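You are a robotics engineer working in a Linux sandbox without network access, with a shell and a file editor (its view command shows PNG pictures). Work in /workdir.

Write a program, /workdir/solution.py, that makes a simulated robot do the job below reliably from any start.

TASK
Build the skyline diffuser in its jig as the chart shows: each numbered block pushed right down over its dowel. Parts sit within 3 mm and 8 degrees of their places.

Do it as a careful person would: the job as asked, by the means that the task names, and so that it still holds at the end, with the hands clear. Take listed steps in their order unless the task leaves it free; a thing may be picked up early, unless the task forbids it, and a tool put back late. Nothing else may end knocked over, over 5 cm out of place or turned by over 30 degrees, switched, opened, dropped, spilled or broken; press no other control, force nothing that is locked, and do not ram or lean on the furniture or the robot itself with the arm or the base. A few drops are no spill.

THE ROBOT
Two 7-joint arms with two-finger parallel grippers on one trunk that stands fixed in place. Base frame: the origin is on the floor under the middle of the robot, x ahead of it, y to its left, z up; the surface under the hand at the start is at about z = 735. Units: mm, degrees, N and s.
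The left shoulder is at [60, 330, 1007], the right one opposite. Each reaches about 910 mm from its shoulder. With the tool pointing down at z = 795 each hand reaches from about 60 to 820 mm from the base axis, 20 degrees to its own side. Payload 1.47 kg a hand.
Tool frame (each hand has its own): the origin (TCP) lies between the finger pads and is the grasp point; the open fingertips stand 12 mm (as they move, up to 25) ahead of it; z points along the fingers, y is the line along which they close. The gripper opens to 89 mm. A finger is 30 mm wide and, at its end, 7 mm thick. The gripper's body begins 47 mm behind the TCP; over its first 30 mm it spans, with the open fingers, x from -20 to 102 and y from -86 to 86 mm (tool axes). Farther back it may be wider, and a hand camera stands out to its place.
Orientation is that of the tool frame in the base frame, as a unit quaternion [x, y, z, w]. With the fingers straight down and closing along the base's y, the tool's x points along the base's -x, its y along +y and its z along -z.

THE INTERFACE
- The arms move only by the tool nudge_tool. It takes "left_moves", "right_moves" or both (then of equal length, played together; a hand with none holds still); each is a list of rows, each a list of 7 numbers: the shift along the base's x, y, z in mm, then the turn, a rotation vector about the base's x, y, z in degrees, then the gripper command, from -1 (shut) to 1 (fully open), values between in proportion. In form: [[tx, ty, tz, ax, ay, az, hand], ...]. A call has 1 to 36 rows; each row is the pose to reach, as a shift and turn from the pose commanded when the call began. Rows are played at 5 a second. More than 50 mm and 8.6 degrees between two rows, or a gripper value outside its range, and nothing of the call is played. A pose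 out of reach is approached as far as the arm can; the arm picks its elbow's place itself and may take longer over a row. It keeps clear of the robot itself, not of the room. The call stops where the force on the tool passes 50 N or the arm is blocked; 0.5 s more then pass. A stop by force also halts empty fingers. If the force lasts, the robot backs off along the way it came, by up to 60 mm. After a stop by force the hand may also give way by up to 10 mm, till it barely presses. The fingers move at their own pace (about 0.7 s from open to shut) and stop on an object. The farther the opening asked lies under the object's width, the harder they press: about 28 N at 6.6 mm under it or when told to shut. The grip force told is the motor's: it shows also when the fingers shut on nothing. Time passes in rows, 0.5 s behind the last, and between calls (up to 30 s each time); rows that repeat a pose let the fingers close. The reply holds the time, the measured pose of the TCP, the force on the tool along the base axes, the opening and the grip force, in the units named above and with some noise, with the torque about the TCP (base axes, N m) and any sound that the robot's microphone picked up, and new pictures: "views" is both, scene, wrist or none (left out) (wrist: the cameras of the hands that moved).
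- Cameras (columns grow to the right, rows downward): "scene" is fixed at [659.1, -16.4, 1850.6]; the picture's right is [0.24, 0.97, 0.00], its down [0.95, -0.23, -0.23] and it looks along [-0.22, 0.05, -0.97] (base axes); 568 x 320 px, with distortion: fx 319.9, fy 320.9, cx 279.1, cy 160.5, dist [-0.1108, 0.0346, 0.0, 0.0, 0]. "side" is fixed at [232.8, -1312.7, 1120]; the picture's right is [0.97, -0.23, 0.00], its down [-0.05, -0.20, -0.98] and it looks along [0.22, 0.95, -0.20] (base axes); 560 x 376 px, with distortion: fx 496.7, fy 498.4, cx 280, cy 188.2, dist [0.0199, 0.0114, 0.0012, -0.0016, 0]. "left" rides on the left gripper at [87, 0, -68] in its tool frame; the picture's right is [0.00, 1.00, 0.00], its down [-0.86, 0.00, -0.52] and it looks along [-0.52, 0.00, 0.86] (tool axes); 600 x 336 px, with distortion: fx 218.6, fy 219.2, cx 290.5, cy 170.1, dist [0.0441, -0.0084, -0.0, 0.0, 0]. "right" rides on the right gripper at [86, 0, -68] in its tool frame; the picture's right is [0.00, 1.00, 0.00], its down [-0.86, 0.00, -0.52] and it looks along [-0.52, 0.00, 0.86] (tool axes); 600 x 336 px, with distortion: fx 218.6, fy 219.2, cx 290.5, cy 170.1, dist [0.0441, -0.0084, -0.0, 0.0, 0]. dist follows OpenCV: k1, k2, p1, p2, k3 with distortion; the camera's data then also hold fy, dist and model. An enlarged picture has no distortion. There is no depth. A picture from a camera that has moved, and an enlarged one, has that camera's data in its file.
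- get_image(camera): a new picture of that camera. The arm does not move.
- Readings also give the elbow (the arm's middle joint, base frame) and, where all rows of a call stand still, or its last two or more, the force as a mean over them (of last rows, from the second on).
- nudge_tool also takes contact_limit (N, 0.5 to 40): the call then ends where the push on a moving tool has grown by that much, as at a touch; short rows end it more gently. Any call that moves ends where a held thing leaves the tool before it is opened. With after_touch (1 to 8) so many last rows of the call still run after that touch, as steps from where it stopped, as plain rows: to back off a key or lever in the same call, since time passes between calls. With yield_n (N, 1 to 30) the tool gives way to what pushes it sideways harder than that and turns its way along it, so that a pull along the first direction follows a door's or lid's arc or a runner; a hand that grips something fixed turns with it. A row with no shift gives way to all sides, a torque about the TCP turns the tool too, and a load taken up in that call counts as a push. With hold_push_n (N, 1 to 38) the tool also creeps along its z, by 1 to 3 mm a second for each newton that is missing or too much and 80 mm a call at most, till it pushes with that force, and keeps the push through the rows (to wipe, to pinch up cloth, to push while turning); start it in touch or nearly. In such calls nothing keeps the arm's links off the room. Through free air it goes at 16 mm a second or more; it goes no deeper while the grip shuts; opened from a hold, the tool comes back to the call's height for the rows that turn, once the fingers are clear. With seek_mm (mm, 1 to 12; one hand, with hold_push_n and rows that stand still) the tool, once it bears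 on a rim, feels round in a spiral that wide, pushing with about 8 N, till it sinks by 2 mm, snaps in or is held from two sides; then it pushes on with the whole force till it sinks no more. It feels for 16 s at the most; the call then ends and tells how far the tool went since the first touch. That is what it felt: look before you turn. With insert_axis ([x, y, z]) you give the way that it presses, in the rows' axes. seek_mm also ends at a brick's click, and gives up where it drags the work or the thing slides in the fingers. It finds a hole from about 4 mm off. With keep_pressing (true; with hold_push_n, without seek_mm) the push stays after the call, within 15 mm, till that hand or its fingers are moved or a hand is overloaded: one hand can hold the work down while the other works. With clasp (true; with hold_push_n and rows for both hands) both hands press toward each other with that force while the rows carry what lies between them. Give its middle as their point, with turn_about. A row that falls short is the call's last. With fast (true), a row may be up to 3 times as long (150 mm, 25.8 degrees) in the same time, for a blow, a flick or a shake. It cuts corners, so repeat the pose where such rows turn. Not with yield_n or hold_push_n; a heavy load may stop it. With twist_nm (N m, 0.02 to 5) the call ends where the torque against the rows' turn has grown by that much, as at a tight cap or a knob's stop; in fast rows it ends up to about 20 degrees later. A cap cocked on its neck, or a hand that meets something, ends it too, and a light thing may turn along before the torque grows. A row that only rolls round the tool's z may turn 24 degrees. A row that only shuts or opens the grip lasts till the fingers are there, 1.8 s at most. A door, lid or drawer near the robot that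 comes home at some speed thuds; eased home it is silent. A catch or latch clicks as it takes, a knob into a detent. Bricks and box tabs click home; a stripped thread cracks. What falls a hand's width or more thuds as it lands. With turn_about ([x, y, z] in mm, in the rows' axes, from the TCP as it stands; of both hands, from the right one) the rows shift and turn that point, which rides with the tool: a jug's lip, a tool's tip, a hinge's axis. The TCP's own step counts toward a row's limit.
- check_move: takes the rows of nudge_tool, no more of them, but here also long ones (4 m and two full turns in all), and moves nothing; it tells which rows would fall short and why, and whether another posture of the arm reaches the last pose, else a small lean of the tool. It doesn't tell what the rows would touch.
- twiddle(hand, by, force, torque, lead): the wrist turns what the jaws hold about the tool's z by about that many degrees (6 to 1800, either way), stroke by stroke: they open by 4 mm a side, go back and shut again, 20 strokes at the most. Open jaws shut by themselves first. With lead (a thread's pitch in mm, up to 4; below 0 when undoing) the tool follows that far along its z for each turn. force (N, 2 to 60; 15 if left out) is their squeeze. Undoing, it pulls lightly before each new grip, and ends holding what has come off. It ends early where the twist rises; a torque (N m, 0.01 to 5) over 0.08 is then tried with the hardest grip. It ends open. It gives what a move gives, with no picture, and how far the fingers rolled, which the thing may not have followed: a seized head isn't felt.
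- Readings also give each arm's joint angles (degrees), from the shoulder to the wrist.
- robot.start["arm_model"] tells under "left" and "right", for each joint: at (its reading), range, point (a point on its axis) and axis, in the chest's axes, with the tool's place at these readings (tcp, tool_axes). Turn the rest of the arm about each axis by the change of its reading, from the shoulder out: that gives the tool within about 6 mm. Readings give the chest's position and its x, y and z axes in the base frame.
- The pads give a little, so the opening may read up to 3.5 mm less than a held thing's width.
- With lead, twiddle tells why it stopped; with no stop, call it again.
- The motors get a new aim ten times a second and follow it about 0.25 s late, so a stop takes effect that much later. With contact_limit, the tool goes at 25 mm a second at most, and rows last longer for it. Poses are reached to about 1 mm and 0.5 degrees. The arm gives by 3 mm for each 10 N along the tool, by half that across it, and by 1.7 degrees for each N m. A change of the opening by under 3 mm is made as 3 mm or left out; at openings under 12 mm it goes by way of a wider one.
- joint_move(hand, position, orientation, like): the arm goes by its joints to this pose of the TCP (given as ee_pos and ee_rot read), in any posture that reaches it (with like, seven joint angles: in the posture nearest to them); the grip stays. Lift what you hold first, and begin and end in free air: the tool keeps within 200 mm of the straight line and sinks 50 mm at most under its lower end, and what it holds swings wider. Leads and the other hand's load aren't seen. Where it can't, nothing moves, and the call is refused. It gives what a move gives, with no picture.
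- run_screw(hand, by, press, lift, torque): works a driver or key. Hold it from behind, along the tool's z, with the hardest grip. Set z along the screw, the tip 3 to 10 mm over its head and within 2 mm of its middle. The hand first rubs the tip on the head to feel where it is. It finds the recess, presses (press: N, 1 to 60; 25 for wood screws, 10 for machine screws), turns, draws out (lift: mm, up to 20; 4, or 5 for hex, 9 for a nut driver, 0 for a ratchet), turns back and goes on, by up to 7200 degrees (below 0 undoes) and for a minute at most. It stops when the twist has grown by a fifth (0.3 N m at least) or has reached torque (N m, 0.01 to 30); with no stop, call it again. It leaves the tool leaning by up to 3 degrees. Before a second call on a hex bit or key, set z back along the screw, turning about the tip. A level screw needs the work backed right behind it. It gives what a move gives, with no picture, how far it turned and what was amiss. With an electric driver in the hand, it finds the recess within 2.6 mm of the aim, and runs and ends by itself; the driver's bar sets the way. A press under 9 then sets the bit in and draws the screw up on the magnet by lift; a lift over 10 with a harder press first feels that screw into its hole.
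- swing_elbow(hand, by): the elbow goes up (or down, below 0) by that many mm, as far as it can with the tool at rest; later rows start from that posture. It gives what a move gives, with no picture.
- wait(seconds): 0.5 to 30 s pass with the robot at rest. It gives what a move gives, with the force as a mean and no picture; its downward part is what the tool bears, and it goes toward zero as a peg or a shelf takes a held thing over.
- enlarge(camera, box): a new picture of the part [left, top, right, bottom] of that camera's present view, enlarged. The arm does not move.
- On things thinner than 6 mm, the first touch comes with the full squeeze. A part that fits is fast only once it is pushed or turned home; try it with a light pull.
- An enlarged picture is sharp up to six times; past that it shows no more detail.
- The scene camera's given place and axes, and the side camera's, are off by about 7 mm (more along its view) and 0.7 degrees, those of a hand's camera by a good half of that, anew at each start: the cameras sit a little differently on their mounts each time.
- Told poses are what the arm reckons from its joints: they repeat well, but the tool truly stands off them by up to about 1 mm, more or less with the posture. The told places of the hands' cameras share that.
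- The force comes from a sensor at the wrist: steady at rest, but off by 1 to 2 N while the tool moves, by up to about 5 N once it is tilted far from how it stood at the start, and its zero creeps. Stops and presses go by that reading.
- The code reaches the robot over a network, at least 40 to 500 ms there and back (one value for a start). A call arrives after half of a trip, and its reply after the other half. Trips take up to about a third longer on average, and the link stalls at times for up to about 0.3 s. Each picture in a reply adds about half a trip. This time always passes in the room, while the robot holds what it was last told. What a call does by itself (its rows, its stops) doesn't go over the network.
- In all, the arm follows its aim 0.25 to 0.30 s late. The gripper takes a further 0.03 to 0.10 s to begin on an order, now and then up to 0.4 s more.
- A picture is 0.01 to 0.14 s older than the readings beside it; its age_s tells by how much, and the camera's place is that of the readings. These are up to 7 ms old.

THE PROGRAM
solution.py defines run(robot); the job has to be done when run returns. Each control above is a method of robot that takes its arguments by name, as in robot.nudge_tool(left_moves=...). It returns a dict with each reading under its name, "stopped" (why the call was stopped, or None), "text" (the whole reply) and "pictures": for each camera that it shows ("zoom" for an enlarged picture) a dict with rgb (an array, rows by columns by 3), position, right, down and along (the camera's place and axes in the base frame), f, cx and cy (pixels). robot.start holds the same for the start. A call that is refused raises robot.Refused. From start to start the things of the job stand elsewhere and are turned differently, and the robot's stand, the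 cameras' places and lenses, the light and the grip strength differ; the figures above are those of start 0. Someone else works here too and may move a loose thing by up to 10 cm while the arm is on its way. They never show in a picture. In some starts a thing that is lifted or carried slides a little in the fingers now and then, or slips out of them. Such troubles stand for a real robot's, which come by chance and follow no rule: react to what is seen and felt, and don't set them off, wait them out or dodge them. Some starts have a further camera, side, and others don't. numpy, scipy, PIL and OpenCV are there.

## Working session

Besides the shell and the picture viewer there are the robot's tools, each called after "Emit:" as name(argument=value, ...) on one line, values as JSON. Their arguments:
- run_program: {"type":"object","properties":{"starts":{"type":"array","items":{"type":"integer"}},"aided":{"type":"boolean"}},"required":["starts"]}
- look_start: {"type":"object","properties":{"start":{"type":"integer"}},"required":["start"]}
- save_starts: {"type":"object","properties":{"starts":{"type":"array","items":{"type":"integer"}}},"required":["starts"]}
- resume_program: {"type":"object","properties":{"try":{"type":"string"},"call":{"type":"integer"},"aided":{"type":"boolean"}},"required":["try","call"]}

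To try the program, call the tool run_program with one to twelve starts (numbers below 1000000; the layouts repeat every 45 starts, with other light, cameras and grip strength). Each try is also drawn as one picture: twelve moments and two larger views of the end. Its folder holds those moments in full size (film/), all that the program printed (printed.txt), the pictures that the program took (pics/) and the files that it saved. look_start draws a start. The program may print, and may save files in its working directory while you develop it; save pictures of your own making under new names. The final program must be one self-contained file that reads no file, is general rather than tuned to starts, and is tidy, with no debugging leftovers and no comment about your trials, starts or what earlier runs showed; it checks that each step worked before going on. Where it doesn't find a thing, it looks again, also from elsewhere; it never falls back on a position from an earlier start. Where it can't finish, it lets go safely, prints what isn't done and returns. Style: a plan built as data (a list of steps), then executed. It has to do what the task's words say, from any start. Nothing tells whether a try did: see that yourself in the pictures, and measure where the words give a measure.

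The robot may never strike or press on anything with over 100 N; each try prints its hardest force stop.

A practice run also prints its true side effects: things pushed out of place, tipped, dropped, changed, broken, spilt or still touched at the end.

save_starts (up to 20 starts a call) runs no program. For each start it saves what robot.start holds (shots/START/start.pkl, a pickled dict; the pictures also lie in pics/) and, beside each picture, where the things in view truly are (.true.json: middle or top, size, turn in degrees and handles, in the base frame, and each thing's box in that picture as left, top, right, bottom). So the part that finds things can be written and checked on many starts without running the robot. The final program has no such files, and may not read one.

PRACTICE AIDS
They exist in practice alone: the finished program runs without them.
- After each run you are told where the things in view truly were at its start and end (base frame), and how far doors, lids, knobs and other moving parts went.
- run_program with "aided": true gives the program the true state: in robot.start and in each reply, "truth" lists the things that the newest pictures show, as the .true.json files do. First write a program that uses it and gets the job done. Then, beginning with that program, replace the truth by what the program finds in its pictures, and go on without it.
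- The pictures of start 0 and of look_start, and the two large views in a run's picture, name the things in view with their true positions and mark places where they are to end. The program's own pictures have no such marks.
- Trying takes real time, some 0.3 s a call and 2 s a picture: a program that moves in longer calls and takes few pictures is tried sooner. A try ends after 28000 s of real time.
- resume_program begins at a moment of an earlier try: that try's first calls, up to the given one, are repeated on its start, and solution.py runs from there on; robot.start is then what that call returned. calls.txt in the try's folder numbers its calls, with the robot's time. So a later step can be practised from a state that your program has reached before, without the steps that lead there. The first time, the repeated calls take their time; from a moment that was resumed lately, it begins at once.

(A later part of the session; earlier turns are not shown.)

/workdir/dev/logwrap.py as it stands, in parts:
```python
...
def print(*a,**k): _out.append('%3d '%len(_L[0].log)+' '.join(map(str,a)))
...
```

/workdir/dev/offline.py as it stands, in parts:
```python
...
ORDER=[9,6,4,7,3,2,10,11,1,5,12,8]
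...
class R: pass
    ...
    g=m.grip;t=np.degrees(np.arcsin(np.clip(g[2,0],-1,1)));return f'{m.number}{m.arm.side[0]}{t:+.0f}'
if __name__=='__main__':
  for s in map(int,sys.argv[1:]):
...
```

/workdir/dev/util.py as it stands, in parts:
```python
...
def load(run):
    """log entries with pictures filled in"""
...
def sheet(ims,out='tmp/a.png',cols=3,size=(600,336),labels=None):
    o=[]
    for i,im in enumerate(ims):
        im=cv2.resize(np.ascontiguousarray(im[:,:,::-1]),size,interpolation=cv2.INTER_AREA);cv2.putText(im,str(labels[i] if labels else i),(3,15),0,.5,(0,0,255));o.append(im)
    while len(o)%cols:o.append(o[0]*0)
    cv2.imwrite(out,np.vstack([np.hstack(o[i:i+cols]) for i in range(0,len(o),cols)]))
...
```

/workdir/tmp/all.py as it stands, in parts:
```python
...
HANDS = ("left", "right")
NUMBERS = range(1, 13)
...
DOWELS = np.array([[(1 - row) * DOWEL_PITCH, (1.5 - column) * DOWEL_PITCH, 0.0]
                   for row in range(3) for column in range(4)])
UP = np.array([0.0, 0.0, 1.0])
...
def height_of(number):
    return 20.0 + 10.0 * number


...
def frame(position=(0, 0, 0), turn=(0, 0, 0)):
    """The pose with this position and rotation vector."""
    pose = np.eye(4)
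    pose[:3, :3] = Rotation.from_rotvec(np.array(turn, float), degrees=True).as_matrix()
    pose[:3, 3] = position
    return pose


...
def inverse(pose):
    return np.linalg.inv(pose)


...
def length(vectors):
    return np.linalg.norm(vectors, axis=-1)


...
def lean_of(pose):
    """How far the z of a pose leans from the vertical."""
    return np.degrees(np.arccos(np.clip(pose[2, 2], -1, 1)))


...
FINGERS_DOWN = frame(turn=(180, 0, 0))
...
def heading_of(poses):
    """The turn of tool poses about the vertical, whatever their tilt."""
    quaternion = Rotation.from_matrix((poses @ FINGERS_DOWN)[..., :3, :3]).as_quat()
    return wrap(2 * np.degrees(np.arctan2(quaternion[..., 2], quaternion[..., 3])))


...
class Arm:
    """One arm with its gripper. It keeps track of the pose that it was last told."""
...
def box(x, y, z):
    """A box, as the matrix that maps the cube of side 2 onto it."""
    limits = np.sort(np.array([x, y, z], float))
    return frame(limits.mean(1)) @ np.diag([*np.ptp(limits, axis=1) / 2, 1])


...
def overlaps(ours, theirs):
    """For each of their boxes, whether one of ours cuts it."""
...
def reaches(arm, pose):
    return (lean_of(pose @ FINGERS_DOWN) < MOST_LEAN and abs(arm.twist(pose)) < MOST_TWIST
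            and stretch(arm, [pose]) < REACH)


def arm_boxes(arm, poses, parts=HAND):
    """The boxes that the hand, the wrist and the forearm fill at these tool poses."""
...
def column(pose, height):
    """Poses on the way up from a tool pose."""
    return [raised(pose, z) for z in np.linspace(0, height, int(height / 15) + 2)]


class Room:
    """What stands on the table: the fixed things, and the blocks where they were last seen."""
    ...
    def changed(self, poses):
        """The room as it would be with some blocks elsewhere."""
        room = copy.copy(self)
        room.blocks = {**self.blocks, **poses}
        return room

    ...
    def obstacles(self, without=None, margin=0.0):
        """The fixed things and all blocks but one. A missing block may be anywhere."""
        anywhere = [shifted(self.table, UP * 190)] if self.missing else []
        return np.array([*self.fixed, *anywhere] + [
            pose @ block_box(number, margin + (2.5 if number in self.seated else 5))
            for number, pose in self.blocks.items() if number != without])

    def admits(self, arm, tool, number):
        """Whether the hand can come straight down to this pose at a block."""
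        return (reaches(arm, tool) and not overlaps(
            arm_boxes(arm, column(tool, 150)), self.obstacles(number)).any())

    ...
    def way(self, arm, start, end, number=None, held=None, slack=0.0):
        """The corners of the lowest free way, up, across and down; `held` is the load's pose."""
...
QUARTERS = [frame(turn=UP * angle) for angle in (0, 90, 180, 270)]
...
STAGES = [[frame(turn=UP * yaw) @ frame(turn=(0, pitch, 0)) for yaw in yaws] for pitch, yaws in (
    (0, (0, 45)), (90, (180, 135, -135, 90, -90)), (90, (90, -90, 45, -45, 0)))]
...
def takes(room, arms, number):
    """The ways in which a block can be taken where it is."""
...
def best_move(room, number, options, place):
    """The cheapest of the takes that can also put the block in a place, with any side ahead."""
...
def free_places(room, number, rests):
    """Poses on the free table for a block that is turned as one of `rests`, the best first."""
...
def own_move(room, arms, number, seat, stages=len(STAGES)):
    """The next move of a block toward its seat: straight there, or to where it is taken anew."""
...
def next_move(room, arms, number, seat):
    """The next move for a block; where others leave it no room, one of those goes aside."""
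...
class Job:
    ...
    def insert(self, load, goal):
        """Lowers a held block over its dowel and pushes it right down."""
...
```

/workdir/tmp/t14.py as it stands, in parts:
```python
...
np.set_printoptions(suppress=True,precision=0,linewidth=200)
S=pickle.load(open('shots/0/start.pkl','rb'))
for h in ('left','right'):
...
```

View /workdir/tmp/a.png

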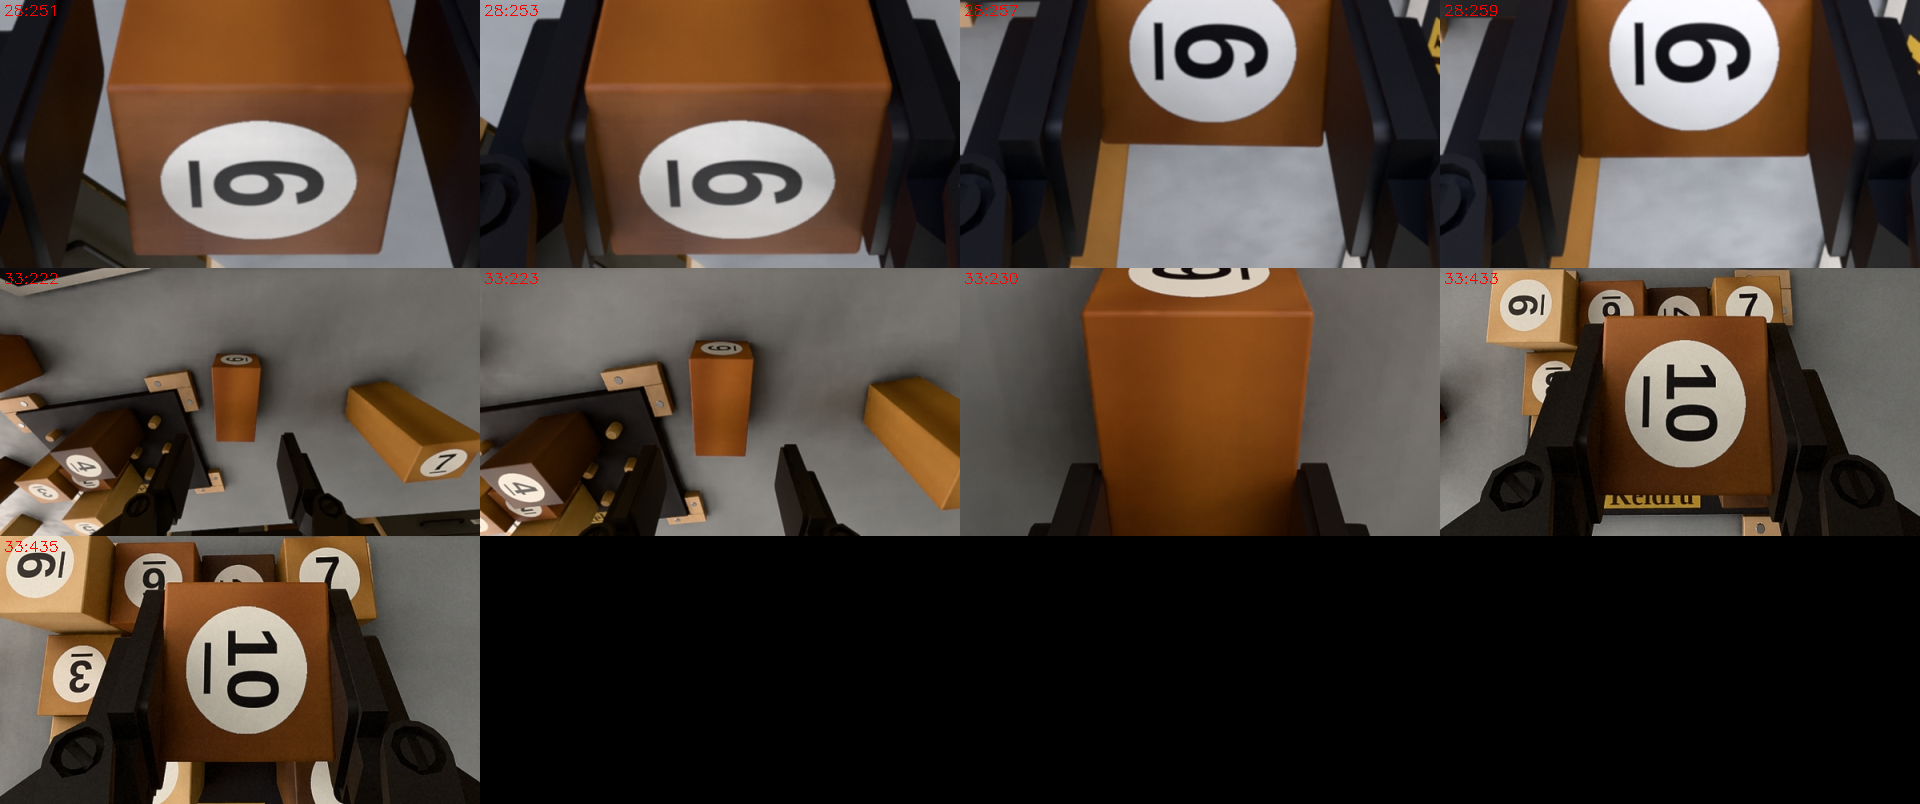

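```bash
cd /workdir && cat > dev/replan.py <<'E'
"""planner on a saved room: replan.py fallen.pkl ..."""
import sys;sys.path.insert(0,'dev')
from offline import *
_start=pickle.load(open('shots/0/start.pkl','rb'))
def room_of(f):
    d=pickle.load(open(f,'rb'));r=R();r.start=_start
    arms=[Arm(r,h) for h in HANDS]
    for a in arms: a.joints=np.zeros(7)
    old=d['room'];chart=old['chart']@inverse(box((-150, 275), (-170, 175), (-10, 0)))
    room=Room(old['board'],chart);room.blocks=dict(d['after']);room.seated=set(old['seated']);room.spots=old['spots']
    n=min(set(NUMBERS)-room.seated);seat=room.board@frame(DOWELS[ORDER.index(n)]+UP*height_of(n)/2)
    return room,arms,n,seat
def solve(room,arms,n,seat):
    out=[];t0=time.time()
    for k in range(7):
        m=next_move(room,arms,n,seat)
        if not m: out.append('FAIL');break
        out.append(f'{m.number}{m.arm.side[0]}/{m.cost:.0f}>{m.goal[:2,3].round()}{m.goal[:3,2].round(1)}')
        room=room.changed({m.number:m.goal})
        if m.number==n and length(m.goal[:3,3]-seat[:3,3])<1: break
    return out,time.time()-t0
if __name__=='__main__':
    for f in sys.argv[1:]:
        room,arms,n,seat=room_of(f)
        if room.missing: print(f,'missing',room.missing);continue
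        out,t=solve(room,arms,n,seat);print(f[5:],n,f'{t:.0f}s',*out,flush=True)
E
cat > tmp/f3.py <<'E'
import sys;sys.path.insert(0,'dev')
from replan import *
room,arms,n,seat=room_of(sorted(glob.glob('runs/019_start35/fallen*.pkl'))[-1])
opts=takes(room,arms,n)
for o in opts:
    t=room.blocks[n]@o.grip
    print(o.arm.side,round(o.cost),'head',heading_of(t).round(),'z',t[:3,2].round(2),t[:3,3].round())
for rests in STAGES:
    pl=free_places(room,n,rests);print(len(pl))
    c=0
    for p in pl:
        m=best_move(room,n,opts,p)
        if m: 
            c+=1;print('  ',m.arm.side,round(m.cost),m.goal[:3,3].round(),m.goal[:3,2].round(1), [bool(own_move(room.changed({n:m.goal}),arms,n,seat,s)) for s in (0,1,2)])
            if c>10:break
E
OMP_NUM_THREADS=1 python3 tmp/f3.py; python3 - <<'E'
import json,glob
for s in (0,5,12):
  seen={}
  for f in glob.glob(f'/workdir/shots/{s}/pics/*.true.json'):
    for t in json.load(open(f))['things']:
        if 'block' not in t['name']: seen[t['name']]=t
  for t in seen.values(): print(s,{k:v for k,v in t.items() if k!='box'})
E
```

```text
left 1 head -49.0 z [-0. -0. -1.] [482. -48. 765.]
right 1 head -49.0 z [-0. -0. -1.] [482. -48. 765.]
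left 8 head -49.0 z [-0. -0. -1.] [482. -48. 775.]
right 8 head -49.0 z [-0. -0. -1.] [482. -48. 775.]
left 26 head -49.0 z [-0. -0. -1.] [482. -48. 784.]
right 26 head -49.0 z [-0. -0. -1.] [482. -48. 784.]
left 2 head -49.0 z [ 0.2 -0.2 -1. ] [480. -45. 768.]
right 2 head -49.0 z [ 0.2 -0.2 -1. ] [480. -45. 768.]
left 10 head -49.0 z [ 0.2 -0.2 -1. ] [480. -45. 778.]
right 10 head -49.0 z [ 0.2 -0.2 -1. ] [480. -45. 778.]
left 28 head -49.0 z [ 0.2 -0.2 -1. ] [480. -45. 787.]
right 28 head -49.0 z [ 0.2 -0.2 -1. ] [480. -45. 787.]
left 5 head -49.0 z [-0.2  0.2 -1. ] [484. -50. 768.]
right 5 head -49.0 z [-0.2  0.2 -1. ] [484. -50. 768.]
left 12 head -49.0 z [-0.2  0.2 -1. ] [484. -50. 778.]
right 12 head -49.0 z [-0.2  0.2 -1. ] [484. -50. 778.]
left 30 head -49.0 z [-0.2  0.2 -1. ] [484. -50. 787.]
right 30 head -49.0 z [-0.2  0.2 -1. ] [484. -50. 787.]
left 6 head -49.0 z [ 0.3 -0.4 -0.9] [478. -43. 770.]
right 6 head -49.0 z [ 0.3 -0.4 -0.9] [478. -43. 770.]
left 13 head -49.0 z [ 0.3 -0.4 -0.9] [478. -43. 780.]
right 13 head -49.0 z [ 0.3 -0.4 -0.9] [478. -43. 780.]
left 31 head -49.0 z [ 0.3 -0.4 -0.9] [478. -43. 789.]
right 31 head -49.0 z [ 0.3 -0.4 -0.9] [478. -43. 789.]
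right 9 head -49.0 z [-0.3  0.4 -0.9] [486. -52. 770.]
right 16 head -49.0 z [-0.3  0.4 -0.9] [486. -52. 780.]
right 34 head -49.0 z [-0.3  0.4 -0.9] [486. -52. 789.]
left 10 head -49.0 z [ 0.5 -0.5 -0.7] [477. -41. 769.]
right 10 head -49.0 z [ 0.5 -0.5 -0.7] [477. -41. 769.]
left 17 head -49.0 z [ 0.5 -0.5 -0.7] [477. -41. 779.]
right 17 head -49.0 z [ 0.5 -0.5 -0.7] [477. -41. 779.]
left 35 head -49.0 z [ 0.5 -0.5 -0.7] [477. -41. 788.]
right 35 head -49.0 z [ 0.5 -0.5 -0.7] [477. -41. 788.]
right 38 head -49.0 z [-0.5  0.5 -0.7] [488. -54. 788.]
right 34 head -49.0 z [ 0.6 -0.7 -0.5] [475. -40. 767.]
left 41 head -49.0 z [ 0.6 -0.7 -0.5] [475. -40. 777.]
right 41 head -49.0 z [ 0.6 -0.7 -0.5] [475. -40. 777.]
left 59 head -49.0 z [ 0.6 -0.7 -0.5] [475. -40. 786.]
right 59 head -49.0 z [ 0.6 -0.7 -0.5] [475. -40. 786.]
right 2 head 131.0 z [ 0.  0. -1.] [482. -48. 765.]
right 9 head 131.0 z [ 0.  0. -1.] [482. -48. 775.]
right 27 head 131.0 z [ 0.  0. -1.] [482. -48. 784.]
right 4 head 131.0 z [-0.2  0.2 -1. ] [484. -50. 768.]
right 11 head 131.0 z [-0.2  0.2 -1. ] [484. -50. 778.]
right 29 head 131.0 z [-0.2  0.2 -1. ] [484. -50. 787.]
right 6 head 131.0 z [ 0.2 -0.2 -1. ] [480. -45. 768.]
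right 13 head 131.0 z [ 0.2 -0.2 -1. ] [480. -45. 778.]
right 31 head 131.0 z [ 0.2 -0.2 -1. ] [480. -45. 787.]
right 8 head 131.0 z [-0.3  0.4 -0.9] [486. -52. 770.]
right 15 head 131.0 z [-0.3  0.4 -0.9] [486. -52. 780.]
right 33 head 131.0 z [-0.3  0.4 -0.9] [486. -52. 789.]
right 10 head 131.0 z [ 0.3 -0.4 -0.9] [478. -43. 770.]
right 17 head 131.0 z [ 0.3 -0.4 -0.9] [478. -43. 780.]
right 35 head 131.0 z [ 0.3 -0.4 -0.9] [478. -43. 789.]
right 11 head 131.0 z [-0.5  0.5 -0.7] [488. -54. 769.]
right 18 head 131.0 z [-0.5  0.5 -0.7] [488. -54. 779.]
right 36 head 131.0 z [-0.5  0.5 -0.7] [488. -54. 788.]
right 20 head 131.0 z [ 0.5 -0.5 -0.7] [477. -41. 779.]
right 38 head 131.0 z [ 0.5 -0.5 -0.7] [477. -41. 788.]
right 35 head 131.0 z [-0.6  0.7 -0.5] [489. -56. 767.]
right 42 head 131.0 z [-0.6  0.7 -0.5] [489. -56. 777.]
right 60 head 131.0 z [-0.6  0.7 -0.5] [489. -56. 786.]
left 2 head -139.0 z [-0.  0. -1.] [482. -48. 765.]
left 9 head -139.0 z [-0.  0. -1.] [482. -48. 775.]
left 27 head -139.0 z [-0.  0. -1.] [482. -48. 784.]
left 4 head -139.0 z [-0.2 -0.2 -1. ] [485. -46. 768.]
left 11 head -139.0 z [-0.2 -0.2 -1. ] [485. -46. 778.]
left 29 head -139.0 z [-0.2 -0.2 -1. ] [485. -46. 787.]
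left 6 head -139.0 z [ 0.2  0.2 -1. ] [480. -50. 768.]
left 13 head -139.0 z [ 0.2  0.2 -1. ] [480. -50. 778.]
left 31 head -139.0 z [ 0.2  0.2 -1. ] [480. -50. 787.]
left 8 head -139.0 z [-0.4 -0.3 -0.9] [487. -44. 770.]
left 15 head -139.0 z [-0.4 -0.3 -0.9] [487. -44. 780.]
left 33 head -139.0 z [-0.4 -0.3 -0.9] [487. -44. 789.]
left 10 head -139.0 z [ 0.4  0.3 -0.9] [478. -52. 770.]
left 17 head -139.0 z [ 0.4  0.3 -0.9] [478. -52. 780.]
left 35 head -139.0 z [ 0.4  0.3 -0.9] [478. -52. 789.]
left 18 head -139.0 z [-0.5 -0.5 -0.7] [489. -42. 779.]
left 36 head -139.0 z [-0.5 -0.5 -0.7] [489. -42. 788.]
left 21 head -139.0 z [ 0.5  0.5 -0.7] [476. -53. 779.]
left 39 head -139.0 z [ 0.5  0.5 -0.7] [476. -53. 788.]
left 1 head 41.0 z [ 0. -0. -1.] [482. -48. 765.]
right 1 head 41.0 z [ 0. -0. -1.] [482. -48. 765.]
left 8 head 41.0 z [ 0. -0. -1.] [482. -48. 775.]
right 8 head 41.0 z [ 0. -0. -1.] [482. -48. 775.]
left 26 head 41.0 z [ 0. -0. -1.] [482. -48. 784.]
right 26 head 41.0 z [ 0. -0. -1.] [482. -48. 784.]
left 2 head 41.0 z [ 0.2  0.2 -1. ] [480. -50. 768.]
right 2 head 41.0 z [ 0.2  0.2 -1. ] [480. -50. 768.]
left 10 head 41.0 z [ 0.2  0.2 -1. ] [480. -50. 778.]
right 10 head 41.0 z [ 0.2  0.2 -1. ] [480. -50. 778.]
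left 28 head 41.0 z [ 0.2  0.2 -1. ] [480. -50. 787.]
right 28 head 41.0 z [ 0.2  0.2 -1. ] [480. -50. 787.]
left 5 head 41.0 z [-0.2 -0.2 -1. ] [485. -46. 768.]
right 5 head 41.0 z [-0.2 -0.2 -1. ] [485. -46. 768.]
left 12 head 41.0 z [-0.2 -0.2 -1. ] [485. -46. 778.]
right 12 head 41.0 z [-0.2 -0.2 -1. ] [485. -46. 778.]
left 30 head 41.0 z [-0.2 -0.2 -1. ] [485. -46. 787.]
right 30 head 41.0 z [-0.2 -0.2 -1. ] [485. -46. 787.]
left 6 head 41.0 z [ 0.4  0.3 -0.9] [478. -52. 770.]
right 6 head 41.0 z [ 0.4  0.3 -0.9] [478. -52. 770.]
left 13 head 41.0 z [ 0.4  0.3 -0.9] [478. -52. 780.]
right 13 head 41.0 z [ 0.4  0.3 -0.9] [478. -52. 780.]
left 31 head 41.0 z [ 0.4  0.3 -0.9] [478. -52. 789.]
right 31 head 41.0 z [ 0.4  0.3 -0.9] [478. -52. 789.]
left 9 head 41.0 z [-0.4 -0.3 -0.9] [487. -44. 770.]
right 11 head 41.0 z [-0.4 -0.3 -0.9] [487. -44. 770.]
left 16 head 41.0 z [-0.4 -0.3 -0.9] [487. -44. 780.]
right 18 head 41.0 z [-0.4 -0.3 -0.9] [487. -44. 780.]
left 34 head 41.0 z [-0.4 -0.3 -0.9] [487. -44. 789.]
right 36 head 41.0 z [-0.4 -0.3 -0.9] [487. -44. 789.]
left 10 head 41.0 z [ 0.5  0.5 -0.7] [476. -53. 769.]
right 11 head 41.0 z [ 0.5  0.5 -0.7] [476. -53. 769.]
left 17 head 41.0 z [ 0.5  0.5 -0.7] [476. -53. 779.]
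right 19 head 41.0 z [ 0.5  0.5 -0.7] [476. -53. 779.]
left 35 head 41.0 z [ 0.5  0.5 -0.7] [476. -53. 788.]
right 37 head 41.0 z [ 0.5  0.5 -0.7] [476. -53. 788.]
left 38 head 41.0 z [-0.5 -0.5 -0.7] [489. -42. 788.]
left 34 head 41.0 z [ 0.7  0.6 -0.5] [474. -54. 767.]
left 41 head 41.0 z [ 0.7  0.6 -0.5] [474. -54. 777.]
right 41 head 41.0 z [ 0.7  0.6 -0.5] [474. -54. 777.]
left 59 head 41.0 z [ 0.7  0.6 -0.5] [474. -54. 786.]
right 60 head 41.0 z [ 0.7  0.6 -0.5] [474. -54. 786.]
21
55
55
0 {'name': 'diffuser board', 'centre': [505.0, -20.0, 747.0], 'size': [190.0, 166.0, 24.0], 'yaw': -90.0, 'tilt': 0, 'foot_top_z': [735.0, 759.0]}
0 {'name': 'diffuser chart', 'centre': [755.0, -270.0, 868.0], 'size': [420.0, 193.0, 265.0], 'yaw': -82.0, 'tilt': 0, 'foot_top_z': [735.0, 1000.0]}
5 {'name': 'diffuser board', 'centre': [605.0, -120.0, 747.0], 'size': [190.0, 166.0, 24.0], 'yaw': -90.0, 'tilt': 0, 'foot_top_z': [735.0, 759.0]}
12 {'name': 'diffuser board', 'centre': [555.0, -20.0, 747.0], 'size': [190.0, 166.0, 24.0], 'yaw': -90.0, 'tilt': 0, 'foot_top_z': [735.0, 759.0]}
```

```bash
cd /workdir && cat > tmp/f3.py <<'E'
import sys;sys.path.insert(0,'dev')
from replan import *
room,arms,n,seat=room_of(sorted(glob.glob('runs/019_start35/fallen*.pkl'))[-1])
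opts=takes(room,arms,n);start=room.blocks[n]
print(start.round(2))
for place in free_places(room,n,STAGES[2])[:12]:
    mv=[(a,g,goal) for goal in place@QUARTERS for c,a,g in opts if reaches(a,goal@g)]
    ad=[m for m in mv if room.admits(m[0],m[2]@m[1],n)]
    w=[m for m in ad if room.way(m[0],start@m[1],m[2]@m[1],n,inverse(m[1]))]
    print(place[:3,3].round(),place[:3,2].round(1),len(mv),len(ad),len(w), sorted({(round(lean_of(m[2]@m[1]@FINGERS_DOWN))) for m in mv}))
E
OMP_NUM_THREADS=1 python3 tmp/f3.py
```

```text
[[  0.7  -0.8   0.  482.2]
 [ -0.8  -0.7  -0.  -47.7]
 [  0.   -0.   -1.  755. ]
 [  0.    0.    0.    1. ]]
[502. -76. 755.] [0. 1. 0.] 39 0 0 [30, 45, 60]
[502. -76. 755.] [ 0. -1.  0.] 69 0 0 [30, 45, 60]
[502. -76. 755.] [1. 0. 0.] 21 0 0 [45, 60]
[501.   5. 755.] [0. 1. 0.] 54 0 0 [30, 45, 60]
[501.   5. 755.] [ 0. -1.  0.] 46 0 0 [30, 45, 60]
[501.   5. 755.] [1. 0. 0.] 21 0 0 [45, 60]
[ 505. -317.  755.] [0. 1. 0.] 38 0 0 [30, 45, 60]
[ 505. -317.  755.] [ 0. -1.  0.] 47 0 0 [30, 45, 60]
[ 505. -317.  755.] [0.7 0.7 0. ] 30 0 0 [30, 45, 60]
[ 508. -478.  755.] [0. 1. 0.] 38 0 0 [30, 45, 60]
[621. 127. 755.] [0. 1. 0.] 54 0 0 [30, 45, 60]
[ 505. -317.  755.] [ 0.7 -0.7  0. ] 47 0 0 [30, 45, 60]
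```

```bash
cd /workdir && cat > tmp/f3.py <<'E'
import sys;sys.path.insert(0,'dev')
from replan import *
room,arms,n,seat=room_of(sorted(glob.glob('runs/019_start35/fallen*.pkl'))[-1])
opts=takes(room,arms,n);start=room.blocks[n]
print(len(free_places(room,n,STAGES[2])))
for place in free_places(room,n,STAGES[2])[:12:3]:
    mv=[(a,g,goal) for goal in place@QUARTERS for c,a,g in opts if reaches(a,goal@g)]
    for a,g,goal in mv[::6]:
        t=goal@g
        hit=overlaps(arm_boxes(a,column(t,150)),room.obstacles(n))
        print(place[:3,3].round(),a.side,t[:3,3].round(),t[:3,2].round(2),t[:3,1].round(2),np.nonzero(hit)[0],np.nonzero(overlaps(room.obstacles(n)[:1],arm_boxes(a,[t])))[0])
E
OMP_NUM_THREADS=1 python3 tmp/f3.py
```

```text
55
[502. -76. 755.] right [502. -90. 761.] [-0.   0.9 -0.5] [-1. -0. -0.] [0 9] [ 0  5 13 14]
[502. -76. 755.] right [502. -87. 765.] [-0.   0.5 -0.9] [-1. -0. -0.] [0 9] [0 5]
[502. -76. 755.] right [ 502. -100.  764.] [ 0.   0.7 -0.7] [ 1. -0. -0.] [0 9] [0 5]
[502. -76. 755.] right [ 502. -100.  764.] [ 0.   0.7 -0.7] [-1.  0. -0.] [0 9] [ 0  5 13]
[502. -76. 755.] right [ 502. -100.  761.] [ 0.   0.9 -0.5] [ 1. -0.  0.] [0 9] [0 5]
[502. -76. 755.] right [502. -90. 764.] [ 0.   0.7 -0.7] [-1.  0. -0.] [0 9] [ 0  5 13]
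[502. -76. 755.] right [502. -90. 761.] [ 0.   0.9 -0.5] [ 1. -0.  0.] [0 9] [0 5]
[501.   5. 755.] right [501. -10. 761.] [-0.   0.9 -0.5] [-1. -0. -0.] [0 9] [ 0  5 13 14]
[501.   5. 755.] right [501. -19. 764.] [-0.   0.7 -0.7] [-1. -0. -0.] [0] [ 0  5 13]
[501.   5. 755.] left [501. -26. 765.] [-0.   0.5 -0.9] [-1. -0. -0.] [0] [0 5]
[501.   5. 755.] right [501. -28. 764.] [ 0.   0.7 -0.7] [ 1. -0. -0.] [0] [0 5]
[501.   5. 755.] left [501.  -9. 764.] [ 0.   0.7 -0.7] [-1.  0. -0.] [0] [ 0  5 13]
[501.   5. 755.] left [501.  -7. 765.] [ 0.   0.5 -0.9] [-1.  0. -0.] [0] [0 5]
[501.   5. 755.] right [501. -20. 761.] [ 0.   0.9 -0.5] [ 1. -0.  0.] [0 9] [0 5]
[501.   5. 755.] right [501.  -9. 764.] [ 0.   0.7 -0.7] [-1.  0. -0.] [0] [ 0  5 13]
[501.   5. 755.] left [501. -19. 764.] [ 0.   0.7 -0.7] [-1.  0. -0.] [0] [ 0  5 13]
[ 505. -317.  755.] right [ 505. -332.  761.] [-0.   0.9 -0.5] [-1. -0. -0.] [0 7] [ 0  5 13 14]
[ 505. -317.  755.] right [ 505. -329.  765.] [-0.   0.5 -0.9] [-1. -0. -0.] [0 7] [0 5]
[ 505. -317.  755.] right [ 505. -341.  764.] [ 0.   0.7 -0.7] [ 1. -0. -0.] [0 7] [0 5]
[ 505. -317.  755.] right [ 505. -341.  764.] [ 0.   0.7 -0.7] [-1.  0. -0.] [0 7] [ 0  5 13]
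[ 505. -317.  755.] right [ 505. -351.  761.] [ 0.   0.9 -0.5] [ 1. -0.  0.] [0 7] [0 5]
[ 505. -317.  755.] right [ 505. -341.  764.] [ 0.   0.7 -0.7] [-1.  0. -0.] [0 7] [ 0  5 13]
[ 505. -317.  755.] right [ 505. -342.  761.] [ 0.   0.9 -0.5] [ 1. -0.  0.] [0 7] [0 5]
[ 508. -478.  755.] right [ 508. -493.  761.] [-0.   0.9 -0.5] [-1. -0. -0.] [0] [ 0  5 13 14]
[ 508. -478.  755.] right [ 508. -490.  765.] [-0.   0.5 -0.9] [-1. -0. -0.] [0] [0 5]
[ 508. -478.  755.] right [ 508. -502.  764.] [ 0.   0.7 -0.7] [ 1. -0. -0.] [0] [0 5]
[ 508. -478.  755.] right [ 508. -502.  764.] [ 0.   0.7 -0.7] [-1.  0. -0.] [0] [ 0  5 13]
[ 508. -478.  755.] right [ 508. -512.  761.] [ 0.   0.9 -0.5] [ 1. -0.  0.] [0] [0 5]
[ 508. -478.  755.] right [ 508. -502.  764.] [ 0.   0.7 -0.7] [-1.  0. -0.] [0] [ 0  5 13]
[ 508. -478.  755.] right [ 508. -503.  761.] [ 0.   0.9 -0.5] [ 1. -0.  0.] [0] [0 5]
```

```bash
cd /workdir && python3 - <<'E'
import sys;sys.path.insert(0,'dev')
from util import *
ims=[];lab=[]
for s in sorted(map(int,os.listdir('shots'))):
    f=f'shots/{s}/pics/000_side.png'
    if os.path.exists(f) and len(ims)<6: ims.append(cv2.imread(f)[60:330,150:560,::-1]);lab.append(s)
for s in (0,5,12):
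    ims.append(cv2.imread(f'shots/{s}/pics/000_scene.png')[:,:,::-1]);lab.append(s)
sheet(ims,cols=3,size=(620,400),labels=lab)
E
```

```text
(no output)
```

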